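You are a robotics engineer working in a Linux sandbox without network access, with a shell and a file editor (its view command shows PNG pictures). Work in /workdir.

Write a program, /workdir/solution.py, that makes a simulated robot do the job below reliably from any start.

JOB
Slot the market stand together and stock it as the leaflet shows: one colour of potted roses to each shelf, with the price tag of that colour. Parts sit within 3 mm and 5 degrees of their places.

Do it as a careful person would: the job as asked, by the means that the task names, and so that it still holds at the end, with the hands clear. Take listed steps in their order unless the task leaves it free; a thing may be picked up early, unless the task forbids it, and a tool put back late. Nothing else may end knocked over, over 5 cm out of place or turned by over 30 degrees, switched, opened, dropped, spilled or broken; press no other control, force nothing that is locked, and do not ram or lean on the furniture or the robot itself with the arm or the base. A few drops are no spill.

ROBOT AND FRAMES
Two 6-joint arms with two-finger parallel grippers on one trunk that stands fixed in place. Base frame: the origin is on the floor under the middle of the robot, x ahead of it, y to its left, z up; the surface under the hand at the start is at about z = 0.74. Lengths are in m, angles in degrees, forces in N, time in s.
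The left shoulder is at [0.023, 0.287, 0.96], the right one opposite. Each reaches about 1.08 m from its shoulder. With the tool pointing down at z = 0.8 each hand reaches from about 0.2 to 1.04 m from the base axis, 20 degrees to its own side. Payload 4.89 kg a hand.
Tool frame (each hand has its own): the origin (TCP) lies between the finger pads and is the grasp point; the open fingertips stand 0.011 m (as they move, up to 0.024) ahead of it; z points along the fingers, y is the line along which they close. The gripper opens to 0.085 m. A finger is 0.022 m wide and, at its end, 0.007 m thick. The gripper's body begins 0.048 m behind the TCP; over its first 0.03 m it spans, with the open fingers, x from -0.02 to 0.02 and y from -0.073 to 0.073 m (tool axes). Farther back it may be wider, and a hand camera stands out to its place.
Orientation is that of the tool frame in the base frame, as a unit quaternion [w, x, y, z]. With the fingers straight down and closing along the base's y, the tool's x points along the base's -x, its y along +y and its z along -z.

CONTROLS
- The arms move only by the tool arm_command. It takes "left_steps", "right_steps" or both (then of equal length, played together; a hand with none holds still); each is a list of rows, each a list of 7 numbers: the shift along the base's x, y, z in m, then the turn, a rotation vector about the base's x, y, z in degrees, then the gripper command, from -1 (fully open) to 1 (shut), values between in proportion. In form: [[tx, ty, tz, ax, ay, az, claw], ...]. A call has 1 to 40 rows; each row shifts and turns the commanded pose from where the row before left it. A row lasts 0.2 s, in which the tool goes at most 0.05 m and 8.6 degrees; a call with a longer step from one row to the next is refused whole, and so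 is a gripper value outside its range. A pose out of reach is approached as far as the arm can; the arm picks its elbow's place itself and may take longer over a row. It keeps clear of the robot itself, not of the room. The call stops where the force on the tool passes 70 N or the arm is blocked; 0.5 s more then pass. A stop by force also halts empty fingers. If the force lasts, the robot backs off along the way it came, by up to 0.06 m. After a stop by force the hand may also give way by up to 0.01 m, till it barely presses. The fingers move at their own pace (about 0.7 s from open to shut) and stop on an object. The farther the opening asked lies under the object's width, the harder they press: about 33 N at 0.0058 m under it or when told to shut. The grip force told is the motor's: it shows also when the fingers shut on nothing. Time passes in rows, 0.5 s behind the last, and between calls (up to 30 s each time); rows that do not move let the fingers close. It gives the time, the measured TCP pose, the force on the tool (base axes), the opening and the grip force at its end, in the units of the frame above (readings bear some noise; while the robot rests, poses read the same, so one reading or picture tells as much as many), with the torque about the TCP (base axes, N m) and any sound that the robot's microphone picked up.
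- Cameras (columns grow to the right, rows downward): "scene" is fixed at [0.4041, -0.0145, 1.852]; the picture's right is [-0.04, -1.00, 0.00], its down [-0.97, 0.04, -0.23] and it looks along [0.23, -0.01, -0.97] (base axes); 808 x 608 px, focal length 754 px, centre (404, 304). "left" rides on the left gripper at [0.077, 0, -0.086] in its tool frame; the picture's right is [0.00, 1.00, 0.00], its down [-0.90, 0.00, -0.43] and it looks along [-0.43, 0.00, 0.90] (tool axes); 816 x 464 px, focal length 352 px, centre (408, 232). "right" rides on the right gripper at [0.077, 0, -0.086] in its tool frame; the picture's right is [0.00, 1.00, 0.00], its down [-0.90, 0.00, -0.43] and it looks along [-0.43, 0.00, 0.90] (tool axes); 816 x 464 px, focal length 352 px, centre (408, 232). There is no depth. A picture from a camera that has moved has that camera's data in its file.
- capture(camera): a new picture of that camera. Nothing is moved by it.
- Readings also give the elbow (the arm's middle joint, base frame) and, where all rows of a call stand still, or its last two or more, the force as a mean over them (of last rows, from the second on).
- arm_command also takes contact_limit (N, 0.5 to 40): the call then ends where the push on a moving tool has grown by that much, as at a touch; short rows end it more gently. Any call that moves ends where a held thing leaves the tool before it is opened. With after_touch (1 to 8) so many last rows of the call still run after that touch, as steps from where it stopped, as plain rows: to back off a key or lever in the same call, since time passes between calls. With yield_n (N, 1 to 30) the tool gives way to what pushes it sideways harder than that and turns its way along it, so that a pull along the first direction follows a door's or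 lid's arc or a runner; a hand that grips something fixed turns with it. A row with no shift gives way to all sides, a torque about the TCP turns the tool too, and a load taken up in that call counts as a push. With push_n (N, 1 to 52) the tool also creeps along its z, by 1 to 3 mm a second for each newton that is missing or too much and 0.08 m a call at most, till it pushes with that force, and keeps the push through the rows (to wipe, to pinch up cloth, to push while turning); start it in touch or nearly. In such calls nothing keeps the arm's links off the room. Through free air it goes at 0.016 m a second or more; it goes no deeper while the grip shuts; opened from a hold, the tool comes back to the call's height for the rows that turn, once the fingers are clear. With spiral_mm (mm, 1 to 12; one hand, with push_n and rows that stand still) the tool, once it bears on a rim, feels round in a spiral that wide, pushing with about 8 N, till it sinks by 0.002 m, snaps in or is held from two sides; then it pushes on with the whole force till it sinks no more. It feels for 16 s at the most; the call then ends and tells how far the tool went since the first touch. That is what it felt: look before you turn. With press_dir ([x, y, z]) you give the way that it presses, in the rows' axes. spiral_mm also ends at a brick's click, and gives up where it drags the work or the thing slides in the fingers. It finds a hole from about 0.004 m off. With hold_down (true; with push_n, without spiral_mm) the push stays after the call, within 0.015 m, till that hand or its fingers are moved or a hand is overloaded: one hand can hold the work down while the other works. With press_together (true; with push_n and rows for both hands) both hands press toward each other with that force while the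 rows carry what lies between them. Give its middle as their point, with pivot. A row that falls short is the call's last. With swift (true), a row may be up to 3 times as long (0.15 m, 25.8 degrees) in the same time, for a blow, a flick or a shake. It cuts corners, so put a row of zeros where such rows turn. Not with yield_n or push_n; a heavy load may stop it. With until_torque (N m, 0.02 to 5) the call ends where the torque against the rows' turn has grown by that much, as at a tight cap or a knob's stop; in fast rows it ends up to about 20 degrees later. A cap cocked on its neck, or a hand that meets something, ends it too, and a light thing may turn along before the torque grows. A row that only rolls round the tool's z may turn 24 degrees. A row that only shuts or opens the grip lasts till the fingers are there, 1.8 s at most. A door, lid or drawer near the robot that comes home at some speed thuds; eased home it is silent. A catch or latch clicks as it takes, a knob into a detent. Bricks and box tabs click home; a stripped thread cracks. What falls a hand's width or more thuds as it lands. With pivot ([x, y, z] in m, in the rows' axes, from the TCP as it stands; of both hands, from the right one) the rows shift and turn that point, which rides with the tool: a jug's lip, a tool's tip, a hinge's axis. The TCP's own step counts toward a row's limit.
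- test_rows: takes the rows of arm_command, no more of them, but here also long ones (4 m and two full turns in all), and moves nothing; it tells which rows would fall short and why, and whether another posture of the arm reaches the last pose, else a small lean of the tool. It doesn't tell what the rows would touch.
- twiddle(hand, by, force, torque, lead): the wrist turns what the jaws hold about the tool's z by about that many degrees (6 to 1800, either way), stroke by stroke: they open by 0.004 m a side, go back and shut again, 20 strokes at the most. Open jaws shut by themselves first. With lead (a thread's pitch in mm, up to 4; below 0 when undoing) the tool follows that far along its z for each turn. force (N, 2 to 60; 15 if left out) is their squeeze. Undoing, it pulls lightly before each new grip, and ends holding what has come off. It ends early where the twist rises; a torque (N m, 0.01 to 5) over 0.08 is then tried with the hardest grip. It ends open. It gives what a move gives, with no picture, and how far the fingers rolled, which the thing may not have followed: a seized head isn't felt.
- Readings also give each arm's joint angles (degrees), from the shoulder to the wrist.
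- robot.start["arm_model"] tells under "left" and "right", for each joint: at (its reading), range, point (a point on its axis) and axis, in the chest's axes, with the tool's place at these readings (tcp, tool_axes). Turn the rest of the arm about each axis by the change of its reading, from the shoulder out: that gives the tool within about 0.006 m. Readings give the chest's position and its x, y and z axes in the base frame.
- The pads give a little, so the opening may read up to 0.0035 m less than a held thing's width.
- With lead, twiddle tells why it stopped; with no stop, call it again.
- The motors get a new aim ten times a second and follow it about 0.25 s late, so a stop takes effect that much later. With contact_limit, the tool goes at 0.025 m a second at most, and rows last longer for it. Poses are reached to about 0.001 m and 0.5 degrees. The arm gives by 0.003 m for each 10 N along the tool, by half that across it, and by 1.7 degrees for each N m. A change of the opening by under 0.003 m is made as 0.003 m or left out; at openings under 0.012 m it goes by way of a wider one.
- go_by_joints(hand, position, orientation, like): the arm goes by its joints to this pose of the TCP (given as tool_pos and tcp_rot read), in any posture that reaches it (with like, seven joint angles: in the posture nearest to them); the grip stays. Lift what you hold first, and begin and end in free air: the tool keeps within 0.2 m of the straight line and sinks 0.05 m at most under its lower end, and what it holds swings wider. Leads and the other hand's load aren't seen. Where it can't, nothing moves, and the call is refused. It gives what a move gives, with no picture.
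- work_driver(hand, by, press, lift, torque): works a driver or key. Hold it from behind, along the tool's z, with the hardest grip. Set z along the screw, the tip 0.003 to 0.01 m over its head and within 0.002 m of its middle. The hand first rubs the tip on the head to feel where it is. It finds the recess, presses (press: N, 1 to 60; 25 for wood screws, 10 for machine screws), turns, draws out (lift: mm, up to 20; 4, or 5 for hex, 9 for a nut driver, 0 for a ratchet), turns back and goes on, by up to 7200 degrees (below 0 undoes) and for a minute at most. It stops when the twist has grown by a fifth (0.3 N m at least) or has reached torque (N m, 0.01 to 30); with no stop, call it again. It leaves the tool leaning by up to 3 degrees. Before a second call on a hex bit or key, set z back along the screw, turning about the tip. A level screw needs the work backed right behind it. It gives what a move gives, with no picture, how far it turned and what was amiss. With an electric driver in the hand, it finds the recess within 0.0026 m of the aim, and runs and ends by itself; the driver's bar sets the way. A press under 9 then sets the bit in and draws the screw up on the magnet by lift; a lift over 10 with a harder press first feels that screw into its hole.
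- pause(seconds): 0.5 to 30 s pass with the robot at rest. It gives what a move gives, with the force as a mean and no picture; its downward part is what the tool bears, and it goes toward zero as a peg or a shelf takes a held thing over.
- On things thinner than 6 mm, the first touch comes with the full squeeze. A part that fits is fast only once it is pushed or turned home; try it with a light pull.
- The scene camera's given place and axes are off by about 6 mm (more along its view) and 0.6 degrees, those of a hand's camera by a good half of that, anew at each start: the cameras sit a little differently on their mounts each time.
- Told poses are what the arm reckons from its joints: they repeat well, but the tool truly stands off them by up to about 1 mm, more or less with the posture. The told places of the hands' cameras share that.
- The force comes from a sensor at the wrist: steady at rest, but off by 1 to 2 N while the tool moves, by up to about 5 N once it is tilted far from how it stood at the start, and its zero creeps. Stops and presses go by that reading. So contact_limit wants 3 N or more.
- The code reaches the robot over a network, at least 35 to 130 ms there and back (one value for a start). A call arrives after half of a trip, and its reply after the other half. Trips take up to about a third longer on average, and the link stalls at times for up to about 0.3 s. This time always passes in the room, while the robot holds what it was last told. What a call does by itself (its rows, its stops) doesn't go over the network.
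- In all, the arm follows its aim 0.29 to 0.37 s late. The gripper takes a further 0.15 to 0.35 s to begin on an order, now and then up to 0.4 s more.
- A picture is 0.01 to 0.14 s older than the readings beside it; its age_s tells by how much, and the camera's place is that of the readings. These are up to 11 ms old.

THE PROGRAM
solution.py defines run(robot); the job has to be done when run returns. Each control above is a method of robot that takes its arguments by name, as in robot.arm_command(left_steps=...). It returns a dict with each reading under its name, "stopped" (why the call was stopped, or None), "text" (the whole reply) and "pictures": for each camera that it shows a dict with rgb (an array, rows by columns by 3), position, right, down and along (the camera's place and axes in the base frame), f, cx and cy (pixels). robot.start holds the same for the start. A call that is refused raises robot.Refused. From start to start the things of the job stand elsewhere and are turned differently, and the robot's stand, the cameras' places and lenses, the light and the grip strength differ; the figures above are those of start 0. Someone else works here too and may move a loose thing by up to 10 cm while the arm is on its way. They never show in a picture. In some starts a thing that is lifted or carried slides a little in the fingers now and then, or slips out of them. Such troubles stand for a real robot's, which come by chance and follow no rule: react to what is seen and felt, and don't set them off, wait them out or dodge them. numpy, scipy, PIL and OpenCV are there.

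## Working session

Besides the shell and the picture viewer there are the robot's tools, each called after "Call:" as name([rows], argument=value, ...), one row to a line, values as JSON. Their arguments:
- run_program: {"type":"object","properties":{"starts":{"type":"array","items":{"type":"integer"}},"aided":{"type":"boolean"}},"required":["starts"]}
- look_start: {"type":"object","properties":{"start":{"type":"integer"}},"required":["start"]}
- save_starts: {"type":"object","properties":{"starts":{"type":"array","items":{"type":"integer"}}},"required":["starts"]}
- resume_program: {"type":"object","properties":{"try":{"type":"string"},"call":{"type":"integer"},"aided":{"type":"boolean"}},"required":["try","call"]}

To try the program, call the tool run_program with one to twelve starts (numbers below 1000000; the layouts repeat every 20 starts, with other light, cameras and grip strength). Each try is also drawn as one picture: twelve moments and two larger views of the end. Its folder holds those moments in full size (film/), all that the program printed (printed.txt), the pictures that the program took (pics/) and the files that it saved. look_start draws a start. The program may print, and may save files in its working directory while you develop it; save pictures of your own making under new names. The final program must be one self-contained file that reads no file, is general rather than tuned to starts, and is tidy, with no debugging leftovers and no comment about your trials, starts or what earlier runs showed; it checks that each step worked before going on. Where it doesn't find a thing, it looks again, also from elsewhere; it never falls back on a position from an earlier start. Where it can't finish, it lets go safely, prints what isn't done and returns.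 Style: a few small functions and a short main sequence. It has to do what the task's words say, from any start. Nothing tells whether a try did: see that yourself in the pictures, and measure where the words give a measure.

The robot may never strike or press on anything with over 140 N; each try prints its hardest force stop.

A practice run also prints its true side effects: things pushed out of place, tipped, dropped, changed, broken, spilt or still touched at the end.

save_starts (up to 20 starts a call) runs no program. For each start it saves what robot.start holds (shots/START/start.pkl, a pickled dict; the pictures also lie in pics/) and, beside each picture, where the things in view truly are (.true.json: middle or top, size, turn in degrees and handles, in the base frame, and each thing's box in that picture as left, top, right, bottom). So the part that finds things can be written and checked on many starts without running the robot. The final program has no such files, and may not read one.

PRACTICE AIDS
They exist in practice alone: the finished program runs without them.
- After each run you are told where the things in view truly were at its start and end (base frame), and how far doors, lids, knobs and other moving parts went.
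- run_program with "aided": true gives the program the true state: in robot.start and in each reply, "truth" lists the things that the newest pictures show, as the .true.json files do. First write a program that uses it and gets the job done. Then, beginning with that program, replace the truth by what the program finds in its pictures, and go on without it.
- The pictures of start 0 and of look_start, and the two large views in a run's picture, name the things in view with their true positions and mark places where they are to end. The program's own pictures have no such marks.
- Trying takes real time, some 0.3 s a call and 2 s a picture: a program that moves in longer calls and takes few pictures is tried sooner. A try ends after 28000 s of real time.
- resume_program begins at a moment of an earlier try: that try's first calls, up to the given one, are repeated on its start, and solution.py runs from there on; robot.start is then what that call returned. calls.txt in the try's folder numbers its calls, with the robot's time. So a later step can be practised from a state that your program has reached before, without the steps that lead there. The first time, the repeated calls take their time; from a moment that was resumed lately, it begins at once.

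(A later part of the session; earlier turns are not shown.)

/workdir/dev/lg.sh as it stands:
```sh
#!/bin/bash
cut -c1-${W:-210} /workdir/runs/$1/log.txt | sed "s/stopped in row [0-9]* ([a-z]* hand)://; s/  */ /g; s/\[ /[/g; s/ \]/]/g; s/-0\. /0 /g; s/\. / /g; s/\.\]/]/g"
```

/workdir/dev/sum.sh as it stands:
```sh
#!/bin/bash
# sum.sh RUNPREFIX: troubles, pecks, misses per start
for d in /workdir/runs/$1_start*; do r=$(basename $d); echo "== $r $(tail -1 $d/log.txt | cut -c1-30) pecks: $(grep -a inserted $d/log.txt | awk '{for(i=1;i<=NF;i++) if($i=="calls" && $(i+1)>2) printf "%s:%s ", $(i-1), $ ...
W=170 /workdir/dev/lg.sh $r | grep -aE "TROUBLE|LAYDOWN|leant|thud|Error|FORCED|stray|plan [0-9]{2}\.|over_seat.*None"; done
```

Call:
run_program(starts=[12,14,18,19,41,42,43,44,45,51,55,57], aided=true)

```text
start 12: the program ran to its end; ended at 1849 s after 1176 calls; force stops 0; side effects: none; picture: runs/020_start12/film.png
truly, at the start (base frame, m): stand foot middle [0.792, -0.042, 0.749], turned -91.0 degrees; stepped side middle [0.774, -0.437, 0.837], turned -92.0 degrees; stepped side middle [0.773, -0.482, 0.837], turned -92.0 degrees; stand shelf middle [0.774, 0.35, 0.773], turned -6.0 degrees; potted rose middle [0.796, -0.287, 0.782], turned 155.0 degrees; potted rose middle [0.704, -0.374, 0.782], turned 145.0 degrees; potted rose middle [0.64, -0.458, 0.782], turned -85.0 degrees; price tag middle [0.881, -0.332, 0.767], turned -92.0 degrees; stand shelf middle [0.767, 0.277, 0.773], turned -6.0 degrees; potted rose middle [0.631, -0.389, 0.782], turned 132.0 degrees; potted rose middle [0.848, -0.257, 0.782], turned -85.0 degrees; potted rose middle [0.813, -0.354, 0.782], turned -18.0 degrees; price tag middle [0.879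, -0.394, 0.767], turned -92.0 degrees; stand shelf middle [0.76, 0.205, 0.773], turned -6.0 degrees; potted rose middle [0.734, -0.261, 0.782], turned -92.0 degrees; potted rose middle [0.629, -0.311, 0.782], turned -22.0 degrees
truly, at the end (base frame, m): stand foot middle [0.792, -0.042, 0.749], turned -91.0 degrees; stepped side middle [0.792, -0.152, 0.837], turned -91.0 degrees; stepped side middle [0.794, 0.068, 0.837], turned -91.0 degrees; stand shelf middle [0.83, -0.043, 0.859], turned -90.0 degrees; potted rose middle [0.731, 0.033, 0.796], turned 153.0 degrees; potted rose middle [0.731, -0.021, 0.796], turned 146.0 degrees; potted rose middle [0.73, -0.073, 0.796], turned -85.0 degrees; price tag middle [0.729, -0.12, 0.799], turned -91.0 degrees; stand shelf middle [0.73, -0.042, 0.787], turned -91.0 degrees; potted rose middle [0.712, -0.205, 0.764], turned -76.0 degrees; potted rose middle [0.78, -0.021, 0.832], turned -84.0 degrees; potted rose middle [0.78, -0.074, 0.832], turned -16.0 degrees; price tag middle [0.779, -0.121, 0.835], turned -91.0 degrees; stand shelf middle [0.78, -0.042, 0.823], turned -91.0 degrees; potted rose middle [0.83, -0.075, 0.868], turned -93.0 degrees; potted rose middle [0.83, 0.031, 0.868], turned -22.0 degrees
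purple tag: it slipped out of the fingers
purple tag: it is not to be seen
purple tag: it is not to be seen
purple tag: it is not to be seen
purple tag: it is not to be seen
red rose: it slipped out of the fingers
red rose: it is not to be seen
red rose: it is not to be seen
red rose: it is not to be seen
red rose: it is not to be seen
red rose: it is not to be seen
purple tag: it is not to be seen
purple tag: it is not to be seen
purple tag: it is not to be seen
purple tag: it is not to be seen
purple tag: it is not to be seen
red rose: it is not to be seen
red rose: it is not to be seen
red rose: it is not to be seen
red rose: it is not to be seen
red rose: it is not to be seen
not done: purple tag
not done: red rose

start 14: the program ran to its end; ended at 614 s after 321 calls; force stops 0; side effects: none; picture: runs/020_start14/film.png
truly, at the start (base frame, m): stand foot middle [0.722, -0.038, 0.749], turned -90.0 degrees; stepped side middle [0.675, -0.4, 0.837], turned -85.0 degrees; stepped side middle [0.679, -0.444, 0.837], turned -85.0 degrees; stand shelf middle [0.667, 0.382, 0.773], turned 4.0 degrees; potted rose middle [0.534, -0.225, 0.782], turned -24.0 degrees; potted rose middle [0.537, -0.428, 0.782], turned -56.0 degrees; potted rose middle [0.694, -0.347, 0.782], turned -85.0 degrees; price tag middle [0.77, -0.284, 0.767], turned -85.0 degrees; stand shelf middle [0.672, 0.309, 0.773], turned 4.0 degrees; potted rose middle [0.558, -0.358, 0.782], turned -85.0 degrees; potted rose middle [0.71, -0.212, 0.782], turned -85.0 degrees; potted rose middle [0.673, -0.295, 0.782], turned -128.0 degrees; price tag middle [0.775, -0.345, 0.767], turned -85.0 degrees; stand shelf middle [0.677, 0.237, 0.773], turned 4.0 degrees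; potted rose middle [0.604, -0.265, 0.782], turned 165.0 degrees; potted rose middle [0.554, -0.296, 0.782], turned -85.0 degrees
truly, at the end (base frame, m): stand foot middle [0.722, -0.038, 0.749], turned -90.0 degrees; stepped side middle [0.722, 0.072, 0.837], turned -90.0 degrees; stepped side middle [0.723, -0.148, 0.837], turned -90.0 degrees; stand shelf middle [0.76, -0.038, 0.859], turned -90.0 degrees; potted rose middle [0.661, -0.07, 0.796], turned -25.0 degrees; potted rose middle [0.66, -0.018, 0.796], turned -56.0 degrees; potted rose middle [0.659, 0.036, 0.796], turned -84.0 degrees; price tag middle [0.66, -0.116, 0.799], turned -90.0 degrees; stand shelf middle [0.71, -0.038, 0.823], turned -90.0 degrees; potted rose middle [0.71, -0.07, 0.832], turned -84.0 degrees; potted rose middle [0.71, 0.036, 0.832], turned -140.0 degrees; potted rose middle [0.71, -0.017, 0.832], turned -146.0 degrees; price tag middle [0.71, -0.116, 0.835], turned -90.0 degrees; stand shelf middle [0.66, -0.038, 0.787], turned -90.0 degrees; potted rose middle [0.76, -0.07, 0.868], turned 169.0 degrees; potted rose middle [0.759, -0.017, 0.868], turned -84.0 degrees
side: it slipped out of the fingers

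start 18: the program ran to its end; ended at 725 s after 355 calls; force stops 0; side effects: none; picture: runs/020_start18/film.png
truly, at the start (base frame, m): stand foot middle [0.765, -0.125, 0.749], turned -90.0 degrees; stepped side middle [0.74, -0.475, 0.837], turned -91.0 degrees; stepped side middle [0.739, -0.52, 0.837], turned -91.0 degrees; stand shelf middle [0.732, 0.27, 0.773], turned -3.0 degrees; potted rose middle [0.707, -0.352, 0.782], turned -171.0 degrees; potted rose middle [0.595, -0.42, 0.782], turned -66.0 degrees; potted rose middle [0.764, -0.425, 0.782], turned -91.0 degrees; price tag middle [0.846, -0.369, 0.767], turned -91.0 degrees; stand shelf middle [0.729, 0.197, 0.773], turned -3.0 degrees; potted rose middle [0.764, -0.378, 0.782], turned 78.0 degrees; potted rose middle [0.784, -0.314, 0.782], turned -55.0 degrees; potted rose middle [0.7, -0.288, 0.782], turned 88.0 degrees; price tag middle [0.844, -0.431, 0.767], turned -91.0 degrees; stand shelf middle [0.725, 0.124, 0.773], turned -3.0 degrees; potted rose middle [0.924, -0.553, 0.756], turned 86.0 degrees; potted rose middle [0.629, -0.36, 0.782], turned -91.0 degrees
truly, at the end (base frame, m): stand foot middle [0.765, -0.125, 0.749], turned -90.0 degrees; stepped side middle [0.766, -0.015, 0.837], turned -90.0 degrees; stepped side middle [0.767, -0.235, 0.837], turned -90.0 degrees; stand shelf middle [0.754, -0.125, 0.823], turned -90.0 degrees; potted rose middle [0.703, -0.157, 0.796], turned -164.0 degrees; potted rose middle [0.704, -0.104, 0.796], turned -56.0 degrees; potted rose middle [0.704, -0.051, 0.796], turned -91.0 degrees; price tag middle [0.704, -0.202, 0.799], turned -89.0 degrees; stand shelf middle [0.803, -0.124, 0.859], turned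 -90.0 degrees; potted rose middle [0.754, -0.05, 0.832], turned 25.0 degrees; potted rose middle [0.755, -0.157, 0.832], turned -107.0 degrees; potted rose middle [0.753, -0.104, 0.832], turned 34.0 degrees; price tag middle [0.754, -0.202, 0.835], turned -90.0 degrees; stand shelf middle [0.704, -0.124, 0.787], turned -90.0 degrees; potted rose middle [0.803, -0.051, 0.868], turned 154.0 degrees; potted rose middle [0.803, -0.156, 0.868], turned -92.0 degrees
red tag: it slipped out of the fingers
yellow rose: it slipped out of the fingers

start 19: the program ran to its end; ended at 383 s after 209 calls; force stops 0; side effects: none; picture: runs/020_start19/film.png
truly, at the start (base frame, m): stand foot middle [0.628, 0.03, 0.749], turned -90.0 degrees; stepped side middle [0.579, -0.352, 0.837], turned -86.0 degrees; stepped side middle [0.582, -0.397, 0.837], turned -86.0 degrees; stand shelf middle [0.556, 0.425, 0.773], turned 8.0 degrees; potted rose middle [0.638, -0.163, 0.782], turned -173.0 degrees; potted rose middle [0.453, -0.173, 0.782], turned -2.0 degrees; potted rose middle [0.549, -0.312, 0.782], turned 145.0 degrees; price tag middle [0.676, -0.237, 0.767], turned -86.0 degrees; stand shelf middle [0.567, 0.353, 0.773], turned 8.0 degrees; potted rose middle [0.546, -0.241, 0.782], turned 6.0 degrees; potted rose middle [0.537, -0.165, 0.782], turned -78.0 degrees; potted rose middle [0.61, -0.249, 0.782], turned 104.0 degrees; price tag middle [0.68, -0.299, 0.767], turned -86.0 degrees; stand shelf middle [0.577, 0.281, 0.773], turned 8.0 degrees; potted rose middle [0.435, -0.393, 0.782], turned 21.0 degrees; potted rose middle [0.451, -0.301, 0.782], turned -27.0 degrees
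truly, at the end (base frame, m): stand foot middle [0.628, 0.03, 0.749], turned -90.0 degrees; stepped side middle [0.629, 0.14, 0.837], turned -90.0 degrees; stepped side middle [0.604, -0.526, 0.743], turned -124.0 degrees; stand shelf middle [0.556, 0.425, 0.773], turned 8.0 degrees; potted rose middle [0.638, -0.163, 0.782], turned -173.0 degrees; potted rose middle [0.453, -0.173, 0.782], turned -2.0 degrees; potted rose middle [0.549, -0.312, 0.782], turned 145.0 degrees; price tag middle [0.676, -0.237, 0.767], turned -86.0 degrees; stand shelf middle [0.567, 0.353, 0.773], turned 8.0 degrees; potted rose middle [0.546, -0.241, 0.782], turned 6.0 degrees; potted rose middle [0.537, -0.165, 0.782], turned -78.0 degrees; potted rose middle [0.61, -0.249, 0.782], turned 104.0 degrees; price tag middle [0.68, -0.299, 0.767], turned -86.0 degrees; stand shelf middle [0.577, 0.281, 0.773], turned 8.0 degrees; potted rose middle [0.435, -0.393, 0.782], turned 21.0 degrees; potted rose middle [0.451, -0.301, 0.782], turned -27.0 degrees
side: it slipped out of the fingers
side: it is not to be seen
side: it is not to be seen
side: it is not to be seen
side: it is not to be seen
not done: side
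not done: shelf
not done: shelf
not done: shelf
not done: sign
not done: purple rose
not done: purple tag
not done: purple rose
not done: purple rose
not done: red rose
not done: red tag
not done: red rose
not done: red rose
not done: yellow rose
not done: yellow tag
not done: yellow rose
not done: yellow rose

start 41: the program ran to its end; ended at 828 s after 402 calls; force stops 0; side effects: none; picture: runs/020_start41/film.png
truly, at the start (base frame, m): stand foot middle [0.746, 0.061, 0.749], turned -172.0 degrees; stepped side middle [0.767, -0.357, 0.837], turned -86.0 degrees; stepped side middle [0.771, -0.402, 0.837], turned -86.0 degrees; stand shelf middle [0.725, 0.435, 0.773], turned 2.0 degrees; potted rose middle [0.714, -0.248, 0.782], turned -86.0 degrees; potted rose middle [0.773, -0.305, 0.782], turned -63.0 degrees; potted rose middle [0.898, -0.397, 0.782], turned 49.0 degrees; price tag middle [0.863, -0.242, 0.767], turned -86.0 degrees; stand shelf middle [0.728, 0.362, 0.773], turned 2.0 degrees; potted rose middle [0.71, -0.197, 0.782], turned -18.0 degrees; potted rose middle [0.763, -0.188, 0.782], turned -169.0 degrees; potted rose middle [0.63, -0.375, 0.782], turned 70.0 degrees; price tag middle [0.868, -0.304, 0.767], turned -86.0 degrees; stand shelf middle [0.731, 0.289, 0.773], turned 2.0 degrees; potted rose middle [0.652, -0.176, 0.782], turned -55.0 degrees; potted rose middle [0.617, -0.254, 0.782], turned -118.0 degrees
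truly, at the end (base frame, m): stand foot middle [0.743, 0.056, 0.749], turned -171.0 degrees; stepped side middle [0.634, 0.04, 0.837], turned 9.0 degrees; stepped side middle [0.852, 0.073, 0.837], turned 9.0 degrees; stand shelf middle [0.752, -0.006, 0.787], turned 9.0 degrees; potted rose middle [0.784, -0.001, 0.796], turned -76.0 degrees; potted rose middle [0.68, -0.017, 0.796], turned 144.0 degrees; potted rose middle [0.732, -0.008, 0.796], turned 58.0 degrees; price tag middle [0.829, 0.006, 0.799], turned 8.0 degrees; stand shelf middle [0.738, 0.093, 0.859], turned 9.0 degrees; potted rose middle [0.672, 0.033, 0.832], turned -9.0 degrees; potted rose middle [0.724, 0.041, 0.832], turned -124.0 degrees; potted rose middle [0.777, 0.049, 0.832], turned 80.0 degrees; price tag middle [0.822, 0.055, 0.835], turned 9.0 degrees; stand shelf middle [0.745, 0.044, 0.823], turned 9.0 degrees; potted rose middle [0.717, 0.089, 0.868], turned -48.0 degrees; potted rose middle [0.769, 0.098, 0.868], turned -117.0 degrees
purple rose: it slipped out of the fingers
yellow rose: it is not where it was
yellow rose: it is not where it was

start 42: the program ran to its end; ended at 1275 s after 724 calls; force stops 0; side effects: none; picture: runs/020_start42/film.png
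truly, at the start (base frame, m): stand foot middle [0.693, 0.082, 0.749], turned -11.0 degrees; stepped side middle [0.711, -0.291, 0.837], turned -86.0 degrees; stepped side middle [0.714, -0.336, 0.837], turned -86.0 degrees; stand shelf middle [0.676, 0.478, 0.773], turned 2.0 degrees; potted rose middle [0.658, -0.181, 0.782], turned -86.0 degrees; potted rose middle [0.51, -0.333, 0.756], turned 89.0 degrees; potted rose middle [0.993, -0.285, 0.764], turned -19.0 degrees; price tag middle [0.807, -0.176, 0.767], turned -86.0 degrees; stand shelf middle [0.678, 0.405, 0.773], turned 2.0 degrees; potted rose middle [0.561, -0.257, 0.782], turned -1.0 degrees; potted rose middle [0.581, -0.13, 0.782], turned 173.0 degrees; potted rose middle [0.709, -0.125, 0.782], turned -158.0 degrees; price tag middle [0.811, -0.238, 0.767], turned -86.0 degrees; stand shelf middle [0.681, 0.332, 0.773], turned 2.0 degrees; potted rose middle [0.653, -0.119, 0.782], turned -86.0 degrees; potted rose middle [0.59, -0.186, 0.782], turned -86.0 degrees
truly, at the end (base frame, m): stand foot middle [0.693, 0.082, 0.749], turned -11.0 degrees; stepped side middle [0.585, 0.103, 0.837], turned -11.0 degrees; stepped side middle [0.801, 0.063, 0.837], turned -11.0 degrees; stand shelf middle [0.682, 0.021, 0.787], turned -11.0 degrees; potted rose middle [0.713, 0.016, 0.796], turned -79.0 degrees; potted rose middle [0.66, 0.025, 0.796], turned 23.0 degrees; potted rose middle [1.037, -0.361, 0.764], turned 82.0 degrees; price tag middle [0.758, 0.007, 0.799], turned -11.0 degrees; stand shelf middle [0.7, 0.119, 0.859], turned -11.0 degrees; potted rose middle [0.67, 0.075, 0.832], turned 5.0 degrees; potted rose middle [0.618, 0.084, 0.832], turned -179.0 degrees; potted rose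 middle [0.722, 0.065, 0.832], turned -154.0 degrees; price tag middle [0.767, 0.056, 0.835], turned -11.0 degrees; stand shelf middle [0.69, 0.071, 0.823], turned -11.0 degrees; potted rose middle [0.679, 0.124, 0.868], turned -79.0 degrees; potted rose middle [0.627, 0.134, 0.868], turned -68.0 degrees
purple rose: it slipped out of the fingers
yellow tag: it slipped out of the fingers
yellow rose: it is not where it was
yellow rose: it is not to be seen
yellow rose: it is not to be seen
yellow rose: it is not to be seen
yellow rose: it is not to be seen
yellow rose: it is not to be seen
yellow rose: it is not to be seen
yellow rose: it is not to be seen
yellow rose: it is not to be seen
yellow rose: it is not to be seen
yellow rose: it is not to be seen
not done: yellow rose

start 43: the program ran to its end; ended at 409 s after 170 calls; force stops 0; side effects: none; picture: runs/020_start43/film.png
truly, at the start (base frame, m): stand foot middle [0.759, -0.069, 0.749], turned -82.0 degrees; stepped side middle [0.732, -0.446, 0.837], turned -83.0 degrees; stepped side middle [0.737, -0.491, 0.837], turned -83.0 degrees; stand shelf middle [0.721, 0.326, 0.773], turned 2.0 degrees; potted rose middle [0.674, -0.339, 0.782], turned -83.0 degrees; potted rose middle [0.599, -0.286, 0.782], turned -83.0 degrees; potted rose middle [0.699, -0.283, 0.782], turned -1.0 degrees; price tag middle [0.823, -0.327, 0.767], turned -83.0 degrees; stand shelf middle [0.724, 0.253, 0.773], turned 2.0 degrees; potted rose middle [0.58, -0.421, 0.782], turned 166.0 degrees; potted rose middle [0.588, -0.482, 0.782], turned 98.0 degrees; potted rose middle [0.742, -0.332, 0.782], turned -83.0 degrees; price tag middle [0.83, -0.389, 0.767], turned -83.0 degrees; stand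 shelf middle [0.727, 0.18, 0.773], turned 2.0 degrees; potted rose middle [0.752, -0.265, 0.782], turned 73.0 degrees; potted rose middle [0.576, -0.349, 0.782], turned -161.0 degrees
truly, at the end (base frame, m): stand foot middle [0.759, -0.069, 0.749], turned -82.0 degrees; stepped side middle [0.745, 0.04, 0.837], turned -82.0 degrees; stepped side middle [0.775, -0.178, 0.837], turned -82.0 degrees; stand shelf middle [0.698, -0.078, 0.787], turned -82.0 degrees; potted rose middle [0.674, -0.339, 0.782], turned -83.0 degrees; potted rose middle [0.599, -0.286, 0.782], turned -83.0 degrees; potted rose middle [0.699, -0.283, 0.782], turned -1.0 degrees; price tag middle [0.823, -0.327, 0.767], turned -83.0 degrees; stand shelf middle [0.797, -0.064, 0.859], turned -82.0 degrees; potted rose middle [0.58, -0.421, 0.782], turned 166.0 degrees; potted rose middle [0.588, -0.482, 0.782], turned 98.0 degrees; potted rose middle [0.742, -0.332, 0.782], turned -83.0 degrees; price tag middle [0.83, -0.389, 0.767], turned -83.0 degrees; stand shelf middle [0.748, -0.071, 0.823], turned -82.0 degrees; potted rose middle [0.752, -0.265, 0.782], turned 73.0 degrees; potted rose middle [0.576, -0.349, 0.782], turned -161.0 degrees
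sign: it slipped out of the fingers
sign: the fingers met something
sign: it is not where it was
sign: it is out of reach
sign: it is not where it was
not done: sign
not done: purple rose
not done: purple tag
not done: purple rose
not done: purple rose
not done: red rose
not done: red tag
not done: red rose
not done: red rose
not done: yellow rose
not done: yellow tag
not done: yellow rose
not done: yellow rose

start 44: the program ran to its end; ended at 489 s after 233 calls; force stops 0; side effects: none; picture: runs/020_start44/film.png
truly, at the start (base frame, m): stand foot middle [0.644, -0.039, 0.749], turned 5.0 degrees; stepped side middle [0.654, -0.453, 0.837], turned -87.0 degrees; stepped side middle [0.657, -0.498, 0.837], turned -87.0 degrees; stand shelf middle [0.614, 0.327, 0.773], turned 0.0 degrees; potted rose middle [0.623, -0.409, 0.782], turned 63.0 degrees; potted rose middle [0.459, -0.331, 0.756], turned -87.0 degrees; potted rose middle [0.69, -0.371, 0.782], turned -7.0 degrees; price tag middle [0.752, -0.339, 0.767], turned -87.0 degrees; stand shelf middle [0.614, 0.254, 0.773], turned 0.0 degrees; potted rose middle [0.543, -0.286, 0.782], turned 55.0 degrees; potted rose middle [0.667, -0.277, 0.782], turned -87.0 degrees; potted rose middle [0.521, -0.448, 0.782], turned 143.0 degrees; price tag middle [0.756, -0.401, 0.767], turned -87.0 degrees; stand shelf middle [0.615, 0.181, 0.773], turned 0.0 degrees; potted rose middle [0.599, -0.281, 0.782], turned -87.0 degrees; potted rose middle [0.598, -0.351, 0.782], turned 36.0 degrees
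truly, at the end (base frame, m): stand foot middle [0.643, -0.043, 0.749], turned 5.0 degrees; stepped side middle [0.752, -0.033, 0.837], turned 5.0 degrees; stepped side middle [0.533, -0.051, 0.837], turned 5.0 degrees; stand shelf middle [0.644, -0.055, 0.823], turned 5.0 degrees; potted rose middle [0.623, -0.409, 0.782], turned 63.0 degrees; potted rose middle [0.459, -0.331, 0.756], turned -87.0 degrees; potted rose middle [0.69, -0.371, 0.782], turned -7.0 degrees; price tag middle [0.752, -0.339, 0.767], turned -87.0 degrees; stand shelf middle [0.606, 0.074, 0.754], turned 4.0 degrees; potted rose middle [0.543, -0.286, 0.782], turned 55.0 degrees; potted rose middle [0.667, -0.277, 0.782], turned -87.0 degrees; potted rose middle [0.521, -0.448, 0.782], turned 143.0 degrees; price tag middle [0.756, -0.401, 0.767], turned -87.0 degrees; stand shelf middle [0.648, -0.105, 0.787], turned 5.0 degrees; potted rose middle [0.599, -0.281, 0.782], turned -87.0 degrees; potted rose middle [0.598, -0.351, 0.782], turned 36.0 degrees
shelf: it slipped out of the fingers
shelf: it slipped out of the fingers
shelf: it is out of reach
shelf: it is out of reach
shelf: it is out of reach
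shelf: it is out of reach
shelf: it is out of reach
not done: shelf
not done: sign
not done: purple rose
not done: purple tag
not done: purple rose
not done: purple rose
not done: red rose
not done: red tag
not done: red rose
not done: red rose
not done: yellow rose
not done: yellow tag
not done: yellow rose
not done: yellow rose

start 45: the program ran to its end; ended at 510 s after 206 calls; force stops 0; side effects: none; picture: runs/020_start45/film.png
truly, at the start (base frame, m): stand foot middle [0.702, -0.032, 0.749], turned -91.0 degrees; stepped side middle [0.667, -0.384, 0.837], turned -91.0 degrees; stepped side middle [0.666, -0.429, 0.837], turned -91.0 degrees; stand shelf middle [0.683, 0.384, 0.773], turned -4.0 degrees; potted rose middle [0.796, -0.406, 0.782], turned 55.0 degrees; potted rose middle [0.557, -0.207, 0.782], turned -91.0 degrees; potted rose middle [0.691, -0.333, 0.782], turned -91.0 degrees; price tag middle [0.773, -0.277, 0.767], turned -91.0 degrees; stand shelf middle [0.678, 0.311, 0.773], turned -4.0 degrees; potted rose middle [0.521, -0.342, 0.782], turned 76.0 degrees; potted rose middle [0.693, -0.209, 0.782], turned -91.0 degrees; potted rose middle [0.692, -0.271, 0.782], turned -91.0 degrees; price tag middle [0.772, -0.339, 0.767], turned -91.0 degrees; stand shelf middle [0.673, 0.238, 0.773], turned -4.0 degrees; potted rose middle [0.542, -0.426, 0.782], turned 70.0 degrees; potted rose middle [0.556, -0.269, 0.782], turned -91.0 degrees
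truly, at the end (base frame, m): stand foot middle [0.702, -0.032, 0.749], turned -91.0 degrees; stepped side middle [0.704, 0.074, 0.837], turned -91.0 degrees; stepped side middle [0.701, -0.146, 0.837], turned -91.0 degrees; stand shelf middle [0.639, -0.033, 0.787], turned -91.0 degrees; potted rose middle [0.796, -0.406, 0.782], turned 55.0 degrees; potted rose middle [0.557, -0.207, 0.782], turned -91.0 degrees; potted rose middle [0.691, -0.333, 0.782], turned -91.0 degrees; price tag middle [0.773, -0.277, 0.767], turned -91.0 degrees; stand shelf middle [0.74, -0.037, 0.859], turned -91.0 degrees; potted rose middle [0.521, -0.342, 0.782], turned 76.0 degrees; potted rose middle [0.693, -0.209, 0.782], turned -91.0 degrees; potted rose middle [0.692, -0.271, 0.782], turned -91.0 degrees; price tag middle [0.772, -0.339, 0.767], turned -91.0 degrees; stand shelf middle [0.69, -0.035, 0.823], turned -91.0 degrees; potted rose middle [0.542, -0.426, 0.782], turned 70.0 degrees; potted rose middle [0.556, -0.269, 0.782], turned -91.0 degrees
sign: it slipped out of the fingers
sign: it is out of reach
sign: it is out of reach
sign: it is out of reach
sign: it is out of reach
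not done: sign
not done: purple rose
not done: purple tag
not done: purple rose
not done: purple rose
not done: red rose
not done: red tag
not done: red rose
not done: red rose
not done: yellow rose
not done: yellow tag
not done: yellow rose
not done: yellow rose

start 51: the program ran to its end; ended at 1186 s after 650 calls; force stops 0; side effects: none; picture: runs/020_start51/film.png
truly, at the start (base frame, m): stand foot middle [0.767, -0.121, 0.749], turned -92.0 degrees; stepped side middle [0.76, -0.49, 0.837], turned -88.0 degrees; stepped side middle [0.761, -0.535, 0.837], turned -88.0 degrees; stand shelf middle [0.712, 0.307, 0.773], turned 5.0 degrees; potted rose middle [0.697, -0.368, 0.782], turned 56.0 degrees; potted rose middle [0.642, -0.319, 0.782], turned -88.0 degrees; potted rose middle [0.619, -0.522, 0.782], turned -50.0 degrees; price tag middle [0.861, -0.38, 0.767], turned -88.0 degrees; stand shelf middle [0.718, 0.235, 0.773], turned 5.0 degrees; potted rose middle [0.793, -0.392, 0.782], turned -143.0 degrees; potted rose middle [0.778, -0.315, 0.782], turned -88.0 degrees; potted rose middle [0.566, -0.335, 0.756], turned 95.0 degrees; price tag middle [0.863, -0.442, 0.767], turned -88.0 degrees; stand shelf middle [0.724, 0.162, 0.773], turned 5.0 degrees; potted rose middle [0.71, -0.317, 0.782], turned -88.0 degrees; potted rose middle [0.632, -0.396, 0.782], turned 6.0 degrees
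truly, at the end (base frame, m): stand foot middle [0.769, -0.124, 0.749], turned -92.0 degrees; stepped side middle [0.765, -0.234, 0.837], turned -92.0 degrees; stepped side middle [0.774, -0.015, 0.837], turned -92.0 degrees; stand shelf middle [0.707, -0.122, 0.787], turned -92.0 degrees; potted rose middle [0.71, -0.048, 0.796], turned 105.0 degrees; potted rose middle [0.708, -0.101, 0.796], turned -82.0 degrees; potted rose middle [0.706, -0.153, 0.796], turned -58.0 degrees; price tag middle [0.703, -0.2, 0.799], turned -92.0 degrees; stand shelf middle [0.807, -0.126, 0.859], turned -92.0 degrees; potted rose middle [0.756, -0.156, 0.832], turned -148.0 degrees; potted rose middle [0.758, -0.103, 0.832], turned -36.0 degrees; potted rose middle [0.76, -0.05, 0.832], turned -143.0 degrees; price tag middle [0.754, -0.202, 0.835], turned -92.0 degrees; stand shelf middle [0.757, -0.124, 0.823], turned -92.0 degrees; potted rose middle [0.81, -0.052, 0.868], turned -126.0 degrees; potted rose middle [0.805, -0.158, 0.868], turned 7.0 degrees
side: it does not go in
purple tag: it slipped out of the fingers
purple tag: it is not to be seen
purple tag: it is not to be seen
purple tag: it is not to be seen
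purple tag: it is not to be seen
yellow rose: it slipped out of the fingers
purple tag: it is not to be seen
purple tag: it is not to be seen
purple tag: it is not to be seen
purple tag: it is not to be seen
purple tag: it is not to be seen
not done: purple tag

start 55: the program ran to its end; ended at 697 s after 320 calls; force stops 0; side effects: none; picture: runs/020_start55/film.png
truly, at the start (base frame, m): stand foot middle [0.691, -0.029, 0.749], turned -92.0 degrees; stepped side middle [0.715, -0.392, 0.837], turned -85.0 degrees; stepped side middle [0.719, -0.437, 0.837], turned -85.0 degrees; stand shelf middle [0.659, 0.381, 0.773], turned 8.0 degrees; potted rose middle [0.894, -0.556, 0.756], turned -7.0 degrees; potted rose middle [0.559, -0.219, 0.782], turned 129.0 degrees; potted rose middle [0.653, -0.302, 0.782], turned 95.0 degrees; price tag middle [0.81, -0.276, 0.767], turned -85.0 degrees; stand shelf middle [0.669, 0.308, 0.773], turned 8.0 degrees; potted rose middle [0.572, -0.401, 0.782], turned -130.0 degrees; potted rose middle [0.731, -0.284, 0.782], turned -177.0 degrees; potted rose middle [0.739, -0.333, 0.782], turned 169.0 degrees; price tag middle [0.815, -0.338, 0.767], turned -85.0 degrees; stand shelf middle [0.679, 0.236, 0.773], turned 8.0 degrees; potted rose middle [0.656, -0.221, 0.782], turned -85.0 degrees; potted rose middle [0.559, -0.292, 0.782], turned -156.0 degrees
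truly, at the end (base frame, m): stand foot middle [0.691, -0.029, 0.749], turned -92.0 degrees; stepped side middle [0.696, 0.081, 0.837], turned -92.0 degrees; stepped side middle [0.689, -0.139, 0.837], turned -92.0 degrees; stand shelf middle [0.629, -0.027, 0.787], turned -92.0 degrees; potted rose middle [0.631, 0.047, 0.796], turned -9.0 degrees; potted rose middle [0.63, -0.006, 0.796], turned 124.0 degrees; potted rose middle [0.628, -0.059, 0.796], turned 94.0 degrees; price tag middle [0.627, -0.105, 0.799], turned -92.0 degrees; stand shelf middle [0.729, -0.03, 0.859], turned -92.0 degrees; potted rose middle [0.679, -0.06, 0.832], turned -125.0 degrees; potted rose middle [0.68, -0.007, 0.832], turned -144.0 degrees; potted rose middle [0.681, 0.046, 0.832], turned 167.0 degrees; price tag middle [0.677, -0.106, 0.835], turned -92.0 degrees; stand shelf middle [0.68, -0.028, 0.823], turned -92.0 degrees; potted rose middle [0.732, 0.044, 0.868], turned -126.0 degrees; potted rose middle [0.728, -0.062, 0.868], turned -157.0 degrees
side: it slipped out of the fingers

start 57: the program ran to its end; ended at 546 s after 266 calls; force stops 0; side effects: none; picture: runs/020_start57/film.png
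truly, at the start (base frame, m): stand foot middle [0.651, -0.012, 0.749], turned -87.0 degrees; stepped side middle [0.651, -0.394, 0.837], turned -86.0 degrees; stepped side middle [0.655, -0.438, 0.837], turned -86.0 degrees; stand shelf middle [0.634, 0.389, 0.773], turned -3.0 degrees; potted rose middle [0.545, -0.28, 0.782], turned -60.0 degrees; potted rose middle [0.525, -0.228, 0.782], turned -86.0 degrees; potted rose middle [0.661, -0.268, 0.782], turned 96.0 degrees; price tag middle [0.746, -0.278, 0.767], turned -86.0 degrees; stand shelf middle [0.631, 0.316, 0.773], turned -3.0 degrees; potted rose middle [0.504, -0.353, 0.782], turned 100.0 degrees; potted rose middle [0.66, -0.217, 0.782], turned -86.0 degrees; potted rose middle [0.606, -0.335, 0.782], turned 150.0 degrees; price tag middle [0.751, -0.34, 0.767], turned -86.0 degrees; stand shelf middle [0.628, 0.243, 0.773], turned -3.0 degrees; potted rose middle [0.593, -0.223, 0.782], turned -86.0 degrees; potted rose middle [0.795, -0.548, 0.756], turned -171.0 degrees
truly, at the end (base frame, m): stand foot middle [0.651, -0.012, 0.749], turned -87.0 degrees; stepped side middle [0.645, 0.101, 0.837], turned -87.0 degrees; stepped side middle [0.658, -0.119, 0.837], turned -87.0 degrees; stand shelf middle [0.589, -0.015, 0.787], turned -87.0 degrees; potted rose middle [0.545, -0.28, 0.782], turned -60.0 degrees; potted rose middle [0.525, -0.228, 0.782], turned -86.0 degrees; potted rose middle [0.661, -0.268, 0.782], turned 96.0 degrees; price tag middle [0.746, -0.278, 0.767], turned -86.0 degrees; stand shelf middle [0.684, 0.036, 0.823], turned -87.0 degrees; potted rose middle [0.504, -0.353, 0.782], turned 100.0 degrees; potted rose middle [0.661, -0.217, 0.782], turned -86.0 degrees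; potted rose middle [0.606, -0.335, 0.782], turned 150.0 degrees; price tag middle [0.751, -0.34, 0.767], turned -86.0 degrees; stand shelf middle [0.638, -0.01, 0.823], turned -87.0 degrees; potted rose middle [0.593, -0.223, 0.782], turned -86.0 degrees; potted rose middle [0.795, -0.548, 0.756], turned -171.0 degrees
shelf: it slipped out of the fingers
shelf: it is not to be seen
shelf: it is not to be seen
shelf: it is not where it was
shelf: it is not where it was
not done: shelf
not done: sign
not done: purple rose
not done: purple tag
not done: purple rose
not done: purple rose
not done: red rose
not done: red tag
not done: red rose
not done: red rose
not done: yellow rose
not done: yellow tag
not done: yellow rose
not done: yellow rose
```

```bash
cd /workdir; dev/sum.sh 020 | awk '!s[substr($0,index($0,"]"))]++ || /^==/' | cut -c1-200
```

```text
== 020_start12 [1176 1849] END pecks: side:4 sign:3 tag:3 tag:7 rose:4  maxmiss:  1.3 1.3
[128 275] FORCED DROP
[129 276] TROUBLE in send it slipped out of the fingers [878 -255 873]
[190 356] TROUBLE in fetch it is not to be seen None
[296 513] TROUBLE in send it slipped out of the fingers [705 -231 881]
[314 535] stray red [686 -209 778]
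[332 560] stray red [709 -235 778]
[349 586] stray red [695 -168 778]
[410 692] stray red [686 -208 778]
[599 977] stray red [709 -236 778]
[638 1038] stray red [687 -209 778]
[673 1092] stray red [695 -167 778]
[1076 1682] stray red [710 -235 778]
== 020_start14 [321 614] END pecks: side:3 shelf:4 shelf:3 shelf:4 sign:3 tag:4 tag:7 tag:3 rose:3 tag:3 rose:4  maxmiss:  1.2 1.2
[36 73] stray yellow [537 -441 778]
[52 104] TROUBLE in send it slipped out of the fingers [675 -400 937]
[155 315] plan 17.8 right at [766 -222 758 -85] grasp [0 -10 40 24 -24 88] tool [755 -223 798 1 -30 5]
[159 325] LAYDOWN [628 -449 758 5] tilt 0
== 020_start18 [355 725] END pecks: side:7 side:4 shelf:4 shelf:3 sign:5 tag:3 tag:4 tag:7 rose:3 rose:4 rose:3 tag:5 rose:3  maxmiss:  1.5 1.6
[34 70] stray purple [935 -542 778]
[147 312] LAYDOWN [689 -520 758 -1] tilt 0
[184 400] LAYDOWN [705 -439 774 50] tilt 90
[220 483] TROUBLE in send it slipped out of the fingers [818 -363 872]
[280 588] TROUBLE in send it slipped out of the fingers [705 -175 881]
[290 602] over_seat yellow rose None
== 020_start19 [209 383] END pecks: side:3  maxmiss:  0.6
[36 76] stray purple [447 -396 778]
[44 92] stray yellow [561 -313 778]
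[72 149] TROUBLE in send it slipped out of the fingers [581 -343 935]
== 020_start41 [402 828] END pecks: side:6 shelf:6 sign:4 tag:12 rose:4 tag:3 tag:4 rose:4 rose:3  maxmiss:  1.9 1.9
[36 77] stray yellow [886 -422 778]
[90 188] TROUBLE in insert it does not go in None
[196 425] TROUBLE in send it slipped out of the fingers [770 99 920]
[329 666] TROUBLE in pick it is not where it was [774 -306 780]
[356 720] TROUBLE in pick it is not where it was [826 -249 780]
[367 739] plan 17.4 right at [817 -267 774 63] grasp [0 -14 34 39 39 -84] tool [830 -235 787 -31 -43 -119]
[371 753] LAYDOWN [630 -375 758 -90] tilt 0
== 020_start42 [724 1275] END pecks: side:16 shelf:3 shelf:5 sign:4 rose:4 tag:3 rose:4 tag:15 tag:6 rose:4  maxmiss:  1.8 1.8
[36 77] stray yellow [1006 -282 778]
[44 93] stray yellow [502 -329 778]
[154 335] TROUBLE in send it slipped out of the fingers [589 -187 880]
[203 424] plan 21.7 right at [594 -178 774 18] grasp [0 -12 36 33 -33 86] tool [615 -149 785 -35 37 37]
[203 424] plan 21.9 right at [594 -178 774 18] grasp [0 -12 36 33 -33 86] tool [615 -149 785 -35 37 37]
[203 424] plan 11.4 right at [612 -187 774 90] grasp [0 14 34 -39 39 84] tool [578 -187 788 0 -40 -0]
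[203 424] plan 23.6 right at [699 -257 774 90] grasp [0 17 28 -54 54 78] tool [671 -257 791 0 -20 -0]
[203 424] plan 23.6 right at [730 -269 774 90] grasp [0 17 28 -54 54 78] tool [702 -269 791 0 -20 -0]
[203 424] plan 14.2 right at [607 -201 774 50] grasp [0 14 34 -39 39 84] tool [578 -183 787 3 -44 -44]
[203 424] plan 11.1 right at [594 -178 774 18] grasp [0 -17 16 84 -84 59] tool [609 -170 790 25 -11 44]
[207 463] LAYDOWN [728 -329 774 50] tilt 90
[306 645] TROUBLE in send it slipped out of the fingers [806 -175 871]
[334 692] TROUBLE in pick it is not where it was [992 -285 762]
[345 710] stray yellow [1023 -347 778]
[455 873] stray yellow [1024 -346 778]
== 020_start43 [170 409] END pecks: side:4 shelf:3 shelf:4  maxmiss:  1.5 1.8
[106 229] TROUBLE in send it slipped out of the fingers [729 113 882]
[116 243] plan 24.7 right at [723 90 745 4] grasp [0 -18 24 90 0 -0] tool [724 75 772 4 -36 -172]
[121 270] TROUBLE in pick the fingers met something [725 68 755]
[132 291] over_seat sign None
[132 291] plan 22.4 right at [675 -81 786 98] grasp [0 -18 24 90 0 -0] tool [701 -77 801 -6 6 -82]
[135 311] TROUBLE in pick it is not where it was [698 -78 783]
[146 329] TROUBLE in fetch it is out of reach [687 -83 745]
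[156 357] plan 22.6 right at [676 -81 788 98] grasp [0 -18 24 0 127 -127] tool [701 -77 804 5 5 98]
[158 376] TROUBLE in pick it is not where it was [699 -77 786]
== 020_start44 [233 489] END pecks: shelf:4  maxmiss:  1.1 1.2
[50 99] stray yellow [455 -322 778]
[142 289] TROUBLE in send it slipped out of the fingers [604 98 873]
[152 304] over_seat shelf None
[157 321] TROUBLE in send it slipped out of the fingers [614 327 948]
[180 364] TROUBLE in fetch it is out of reach [606 74 755]
[192 386] TROUBLE in fetch it is out of reach [606 75 755]
== 020_start45 [206 510] END pecks: side:9 shelf:3  maxmiss:  0.5 0.7
[36 76] stray purple [539 -426 778]
[46 96] stray yellow [796 -404 778]
[131 288] TROUBLE in send it slipped out of the fingers [732 84 907]
[164 374] TROUBLE in fetch it is out of reach [665 -21 782]
[175 398] TROUBLE in fetch it is out of reach [626 1 748]
[185 429] TROUBLE in fetch it is out of reach [638 -74 789]
[195 461] TROUBLE in fetch it is out of reach [628 3 742]
== 020_start51 [650 1186] END pecks: side:3 side:3 sign:3 rose:3 rose:3 tag:3 rose:4 tag:3 rose:4  maxmiss:  1.1 1.2
[34 72] stray red [553 -322 778]
[128 271] LAYDOWN [759 -491 758 -88] tilt 0
[241 520] TROUBLE in send it slipped out of the fingers [858 -319 960]
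[451 861] TROUBLE in send it slipped out of the fingers [699 -326 880]
== 020_start55 [320 697] END pecks: side:8 shelf:3 shelf:4 sign:4 tag:4 tag:5 tag:8  maxmiss:  1.1 1.3
[36 76] stray yellow [886 -521 778]
[48 102] TROUBLE in send it slipped out of the fingers [653 36 937]
[58 116] over_seat side None
== 020_start57 [266 546] END pecks: side:3 side:3 shelf:5 shelf:3  maxmiss:  0.8 0.9
[36 77] stray purple [778 -519 778]
[42 88] stray purple [519 -421 778]
[113 252] TROUBLE in send it slipped out of the fingers [685 40 948]
[214 427] plan 21.1 right at [589 -13 770 -86] grasp [0 0 13 0 0 0] tool [589 -13 783 0 0 -86]
[216 437] TROUBLE in pick it is not where it was [589 -13 773]
[227 455] plan 21.4 right at [589 -15 770 -87] grasp [0 0 13 0 0 180] tool [589 -15 783 0 0 93]
[229 467] TROUBLE in pick it is not where it was [589 -15 773]
```

```bash
cd /workdir; cat dev/sh.py; cat dev/t16.py; sed -n 40,100p dev/vt.py; W=170 dev/lg.sh 020_start12 | awk -F'[][ ]' '$2>=120 && $2<=195' | grep -v capture | head -50
```

```text
"""sh.py RUN n1 n2 ...: sheet of pictures -> dev/v.png"""
exec(open('/workdir/dev/vt.py').read())
show([label(cap(sys.argv[1],int(n)).rgb,n) for n in sys.argv[2:]],2)
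exec(open('/workdir/dev/vt.py').read())
run=sys.argv[1]
ims=[]
for n in map(int,sys.argv[2:]):
    v=cap(run,n)
    ims.append(label(cv2.resize(v.rgb[60:400,180:640].clip(0,255).astype(np.uint8),None,fx=1.8,fy=1.8,interpolation=cv2.INTER_CUBIC),n))
show(ims)
    """per outline segment: how far (mm) the seen edge lies outside the model's"""
    for v in views:
        pts,pix,ac,st=match_edges(v,part,T,'wood',others,reach)
        if not len(pts): continue
        uv=(pts@part.basis.T)
        e=part.ends-part.starts; d=uv[:,None,:2]-part.starts
        s=np.clip((d*e).sum(2)/(e*e).sum(1),0,1); seg=np.linalg.norm(d-s[...,None]*e,axis=2).argmin(1)
        n=np.c_[unit(e)[:,1],-unit(e)[:,0],np.zeros(len(e))][seg]@part.basis
        p0=v.project(apply(T,pts)); g=((v.project(apply(T,pts+MM*n))-p0)*ac).sum(1); r=((pix-p0)*ac).sum(1)
        onface=np.abs(uv[:,2,None]-part.depths).min(1)<1e-6
        for k,a,b,c,o in zip(seg,r,g,st,onface):
            if c>0.05 and abs(b)>0.5 and o: acc.setdefault(k,[]).append(a/b)
def report(acc,part,minlen=2.5):
    for k in sorted(acc):
        a,b=part.starts[k]*1e3,part.ends[k]*1e3
        if np.linalg.norm(a-b)>minlen and len(acc[k])>3: print(f'({a[0]:.1f},{a[1]:.1f})-({b[0]:.1f},{b[1]:.1f}) {np.median(acc[k]):+.2f} n{len(acc[k])}',end=' | ')
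    print()
def caps(run): return pickle.load(open(f'/workdir/runs/{run}/caps.pkl','rb'))
def picpath(run,c):
    ps=sorted(glob.glob(f"/workdir/runs/{run}/pics/*_{c['cam']}.png"),key=lambda p:int(os.path.basename(p).split('_')[0]))
    n=sum(d['cam']==c['cam'] for d in caps(run))
    return ps[len(ps)-n+c['k']-1]
def state(run,n=10**9):
    ps=sorted((int(p.split('_')[-1][:-4]),p) for p in glob.glob(f'/workdir/runs/{run}/state_*.pkl'))
    return pickle.load(open(([p for k,p in ps if k<=n] or [ps[0][1]])[-1],'rb'))
def cap(run,n):
    c=[c for c in caps(run) if c['n']==n][0]
    v=mkview(picpath(run,c),state(run)['hands'][c['cam']=='right'][0],c['gap'],c.get('tcp')); v.truth=c['truth']; v.n=n; v.cam=c['cam']
    return v
def show(ims,cols=2,name='v'):
    h=max(i.shape[0] for i in ims); w=max(i.shape[1] for i in ims)
    ims=[np.pad(i.astype(np.uint8),((0,h-i.shape[0]),(0,w-i.shape[1]),(0,0))) for i in ims]
    while len(ims)%cols: ims.append(ims[0]*0)
    util.save(f'/workdir/dev/{name}.png',np.vstack([np.hstack(ims[k:k+cols]) for k in range(0,len(ims),cols)]))
def label(im,t):
    im=np.ascontiguousarray(im.astype(np.uint8)); cv2.putText(im,str(t),(5,20),0,0.6,(255,255,0),2); return im
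def heading(T): return np.degrees(np.arctan2(T[1, 0], T[0, 0]))

class FakeRobot:
    class Refused(Exception): pass
    def __init__(s,n): s.start=pickle.load(open(f'/workdir/shots/{n%20}/start.pkl','rb'))
def mkroom(run,n):
    room=Room(FakeRobot(int(run.split('start')[1]))); st=state(run,n); kinds={k.name:k for k in KINDS}
    room.stand=st['stand']; room.built=[(FRAME+STOCK)[i] for i in st['built']]; room.loose={kinds[n]:v for n,v in st['loose'].items()}
    room.vacant={ROSE:st['vacant'][0],TAG:st['vacant'][1]}; room.snags=st['snags']; room.headroom=LOW
    for h,(lens,claw,bound,aim,ch) in zip(room.hands,st['hands']):
        h.lens[:]=lens; h.claw=claw; h.bound=bound; h.aim=aim; h.chain.__dict__.update(ch)
    return room
[120 262] r 1 [829.5 -75.5 885.5] F [1.1 -0.3 0.4] gap 42.3 
[123 264] stand 1 q0.76 [-0.06 0.12 -0.02]
[123 264] confirm purple rose [0 -0.6]
[123 264] over_seat purple rose [0.6 0 0 0 0 0] miss 0.6
[123 264] ===== purple tag [78 38 104]
[123 264] plan 2.5 right at [883 -270 758 88] grasp [0 0 39 0 0 90] tool [883 -270 797 0 0 -2]
[125 268] confirm purple tag q0.91 [0.1 -0.2 0 0 0 -0.1]
[126 272] r 15 CL5 [882.8 -270.2 796.6] F [0.7 0.3 1.3] gap 42.3 
[127 273] r 1 [882.8 -270.2 796.6] F [0.7 0 1.1] gap 36.0 
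[128 275] FORCED DROP
[129 276] TROUBLE in send it slipped out of the fingers [878 -255 873]
[129 276] RECOVER [878 -255 873]
[139 291] confirm red rose [0.1 0.4]
[139 291] confirm red rose [-0.9 -0.8]
[139 291] confirm red rose [0 -0.7]
[139 291] confirm red rose [-0.3 -0]
[139 291] confirm red rose [0.1 0.2]
[139 291] confirm yellow rose [0.2 0.3]
[139 291] confirm yellow rose [-0.1 -0.2]
[139 291] confirm yellow rose [0.2 -0.7]
[139 291] confirm yellow rose [-1.4 0.3]
[139 291] confirm yellow rose [0.4 0.8]
[139 291] rescan 5 [878 -255 873] 1s {'purple rose': [[683, -314, 758, 0], [629, -311, 758, 0]], 'red rose': [[631, -389, 758, 0], [812, -354, 758, 0], [847, -257, 7
[147 301] stock 3 1s {'purple rose': [[683, -314, 758, 0], [629, -311, 758, 0]], 'red rose': [[631, -389, 758, 0], [812, -354, 758, 0], [847, -257, 758, 0]], 'red tag': [
[155 312] stock 4 2s {'purple rose': [[683, -314, 758, 0], [629, -311, 758, 0]], 'red rose': [[631, -389, 758, 0], [812, -354, 758, 0], [847, -257, 758, 0]], 'red tag': [
[158 319] l 1 [559.7 240.4 1079] F [-0.2 1.1 -1] gap 85.2 
[163 323] stock 3 1s {'purple rose': [[683, -314, 758, 0], [629, -311, 758, 0]], 'red rose': [[631, -389, 758, 0], [812, -354, 758, 0], [847, -257, 758, 0]], 'red tag': [
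[165 325] stock 1 0s {'purple rose': [[683, -314, 758, 0], [629, -311, 758, 0]], 'red rose': [[631, -389, 758, 0], [812, -354, 758, 0], [847, -257, 758, 0]], 'red tag': [
[173 334] stock 3 1s {'purple rose': [[683, -314, 758, 0], [629, -311, 758, 0]], 'red rose': [[631, -389, 758, 0], [812, -354, 758, 0], [847, -257, 758, 0]], 'red tag': [
[181 344] stock 4 1s {'purple rose': [[683, -314, 758, 0], [629, -311, 758, 0]], 'red rose': [[631, -389, 758, 0], [812, -354, 758, 0], [847, -257, 758, 0]], 'red tag': [
[188 353] stock 3 2s {'purple rose': [[683, -314, 758, 0], [629, -311, 758, 0]], 'red rose': [[631, -389, 758, 0], [812, -354, 758, 0], [847, -257, 758, 0]], 'red tag': [
[190 356] stock 1 0s {'purple rose': [[683, -314, 758, 0], [629, -311, 758, 0]], 'red rose': [[631, -389, 758, 0], [812, -354, 758, 0], [847, -257, 758, 0]], 'red tag': [
[190 356] plan inf
[190 356] TROUBLE in fetch it is not to be seen None
```

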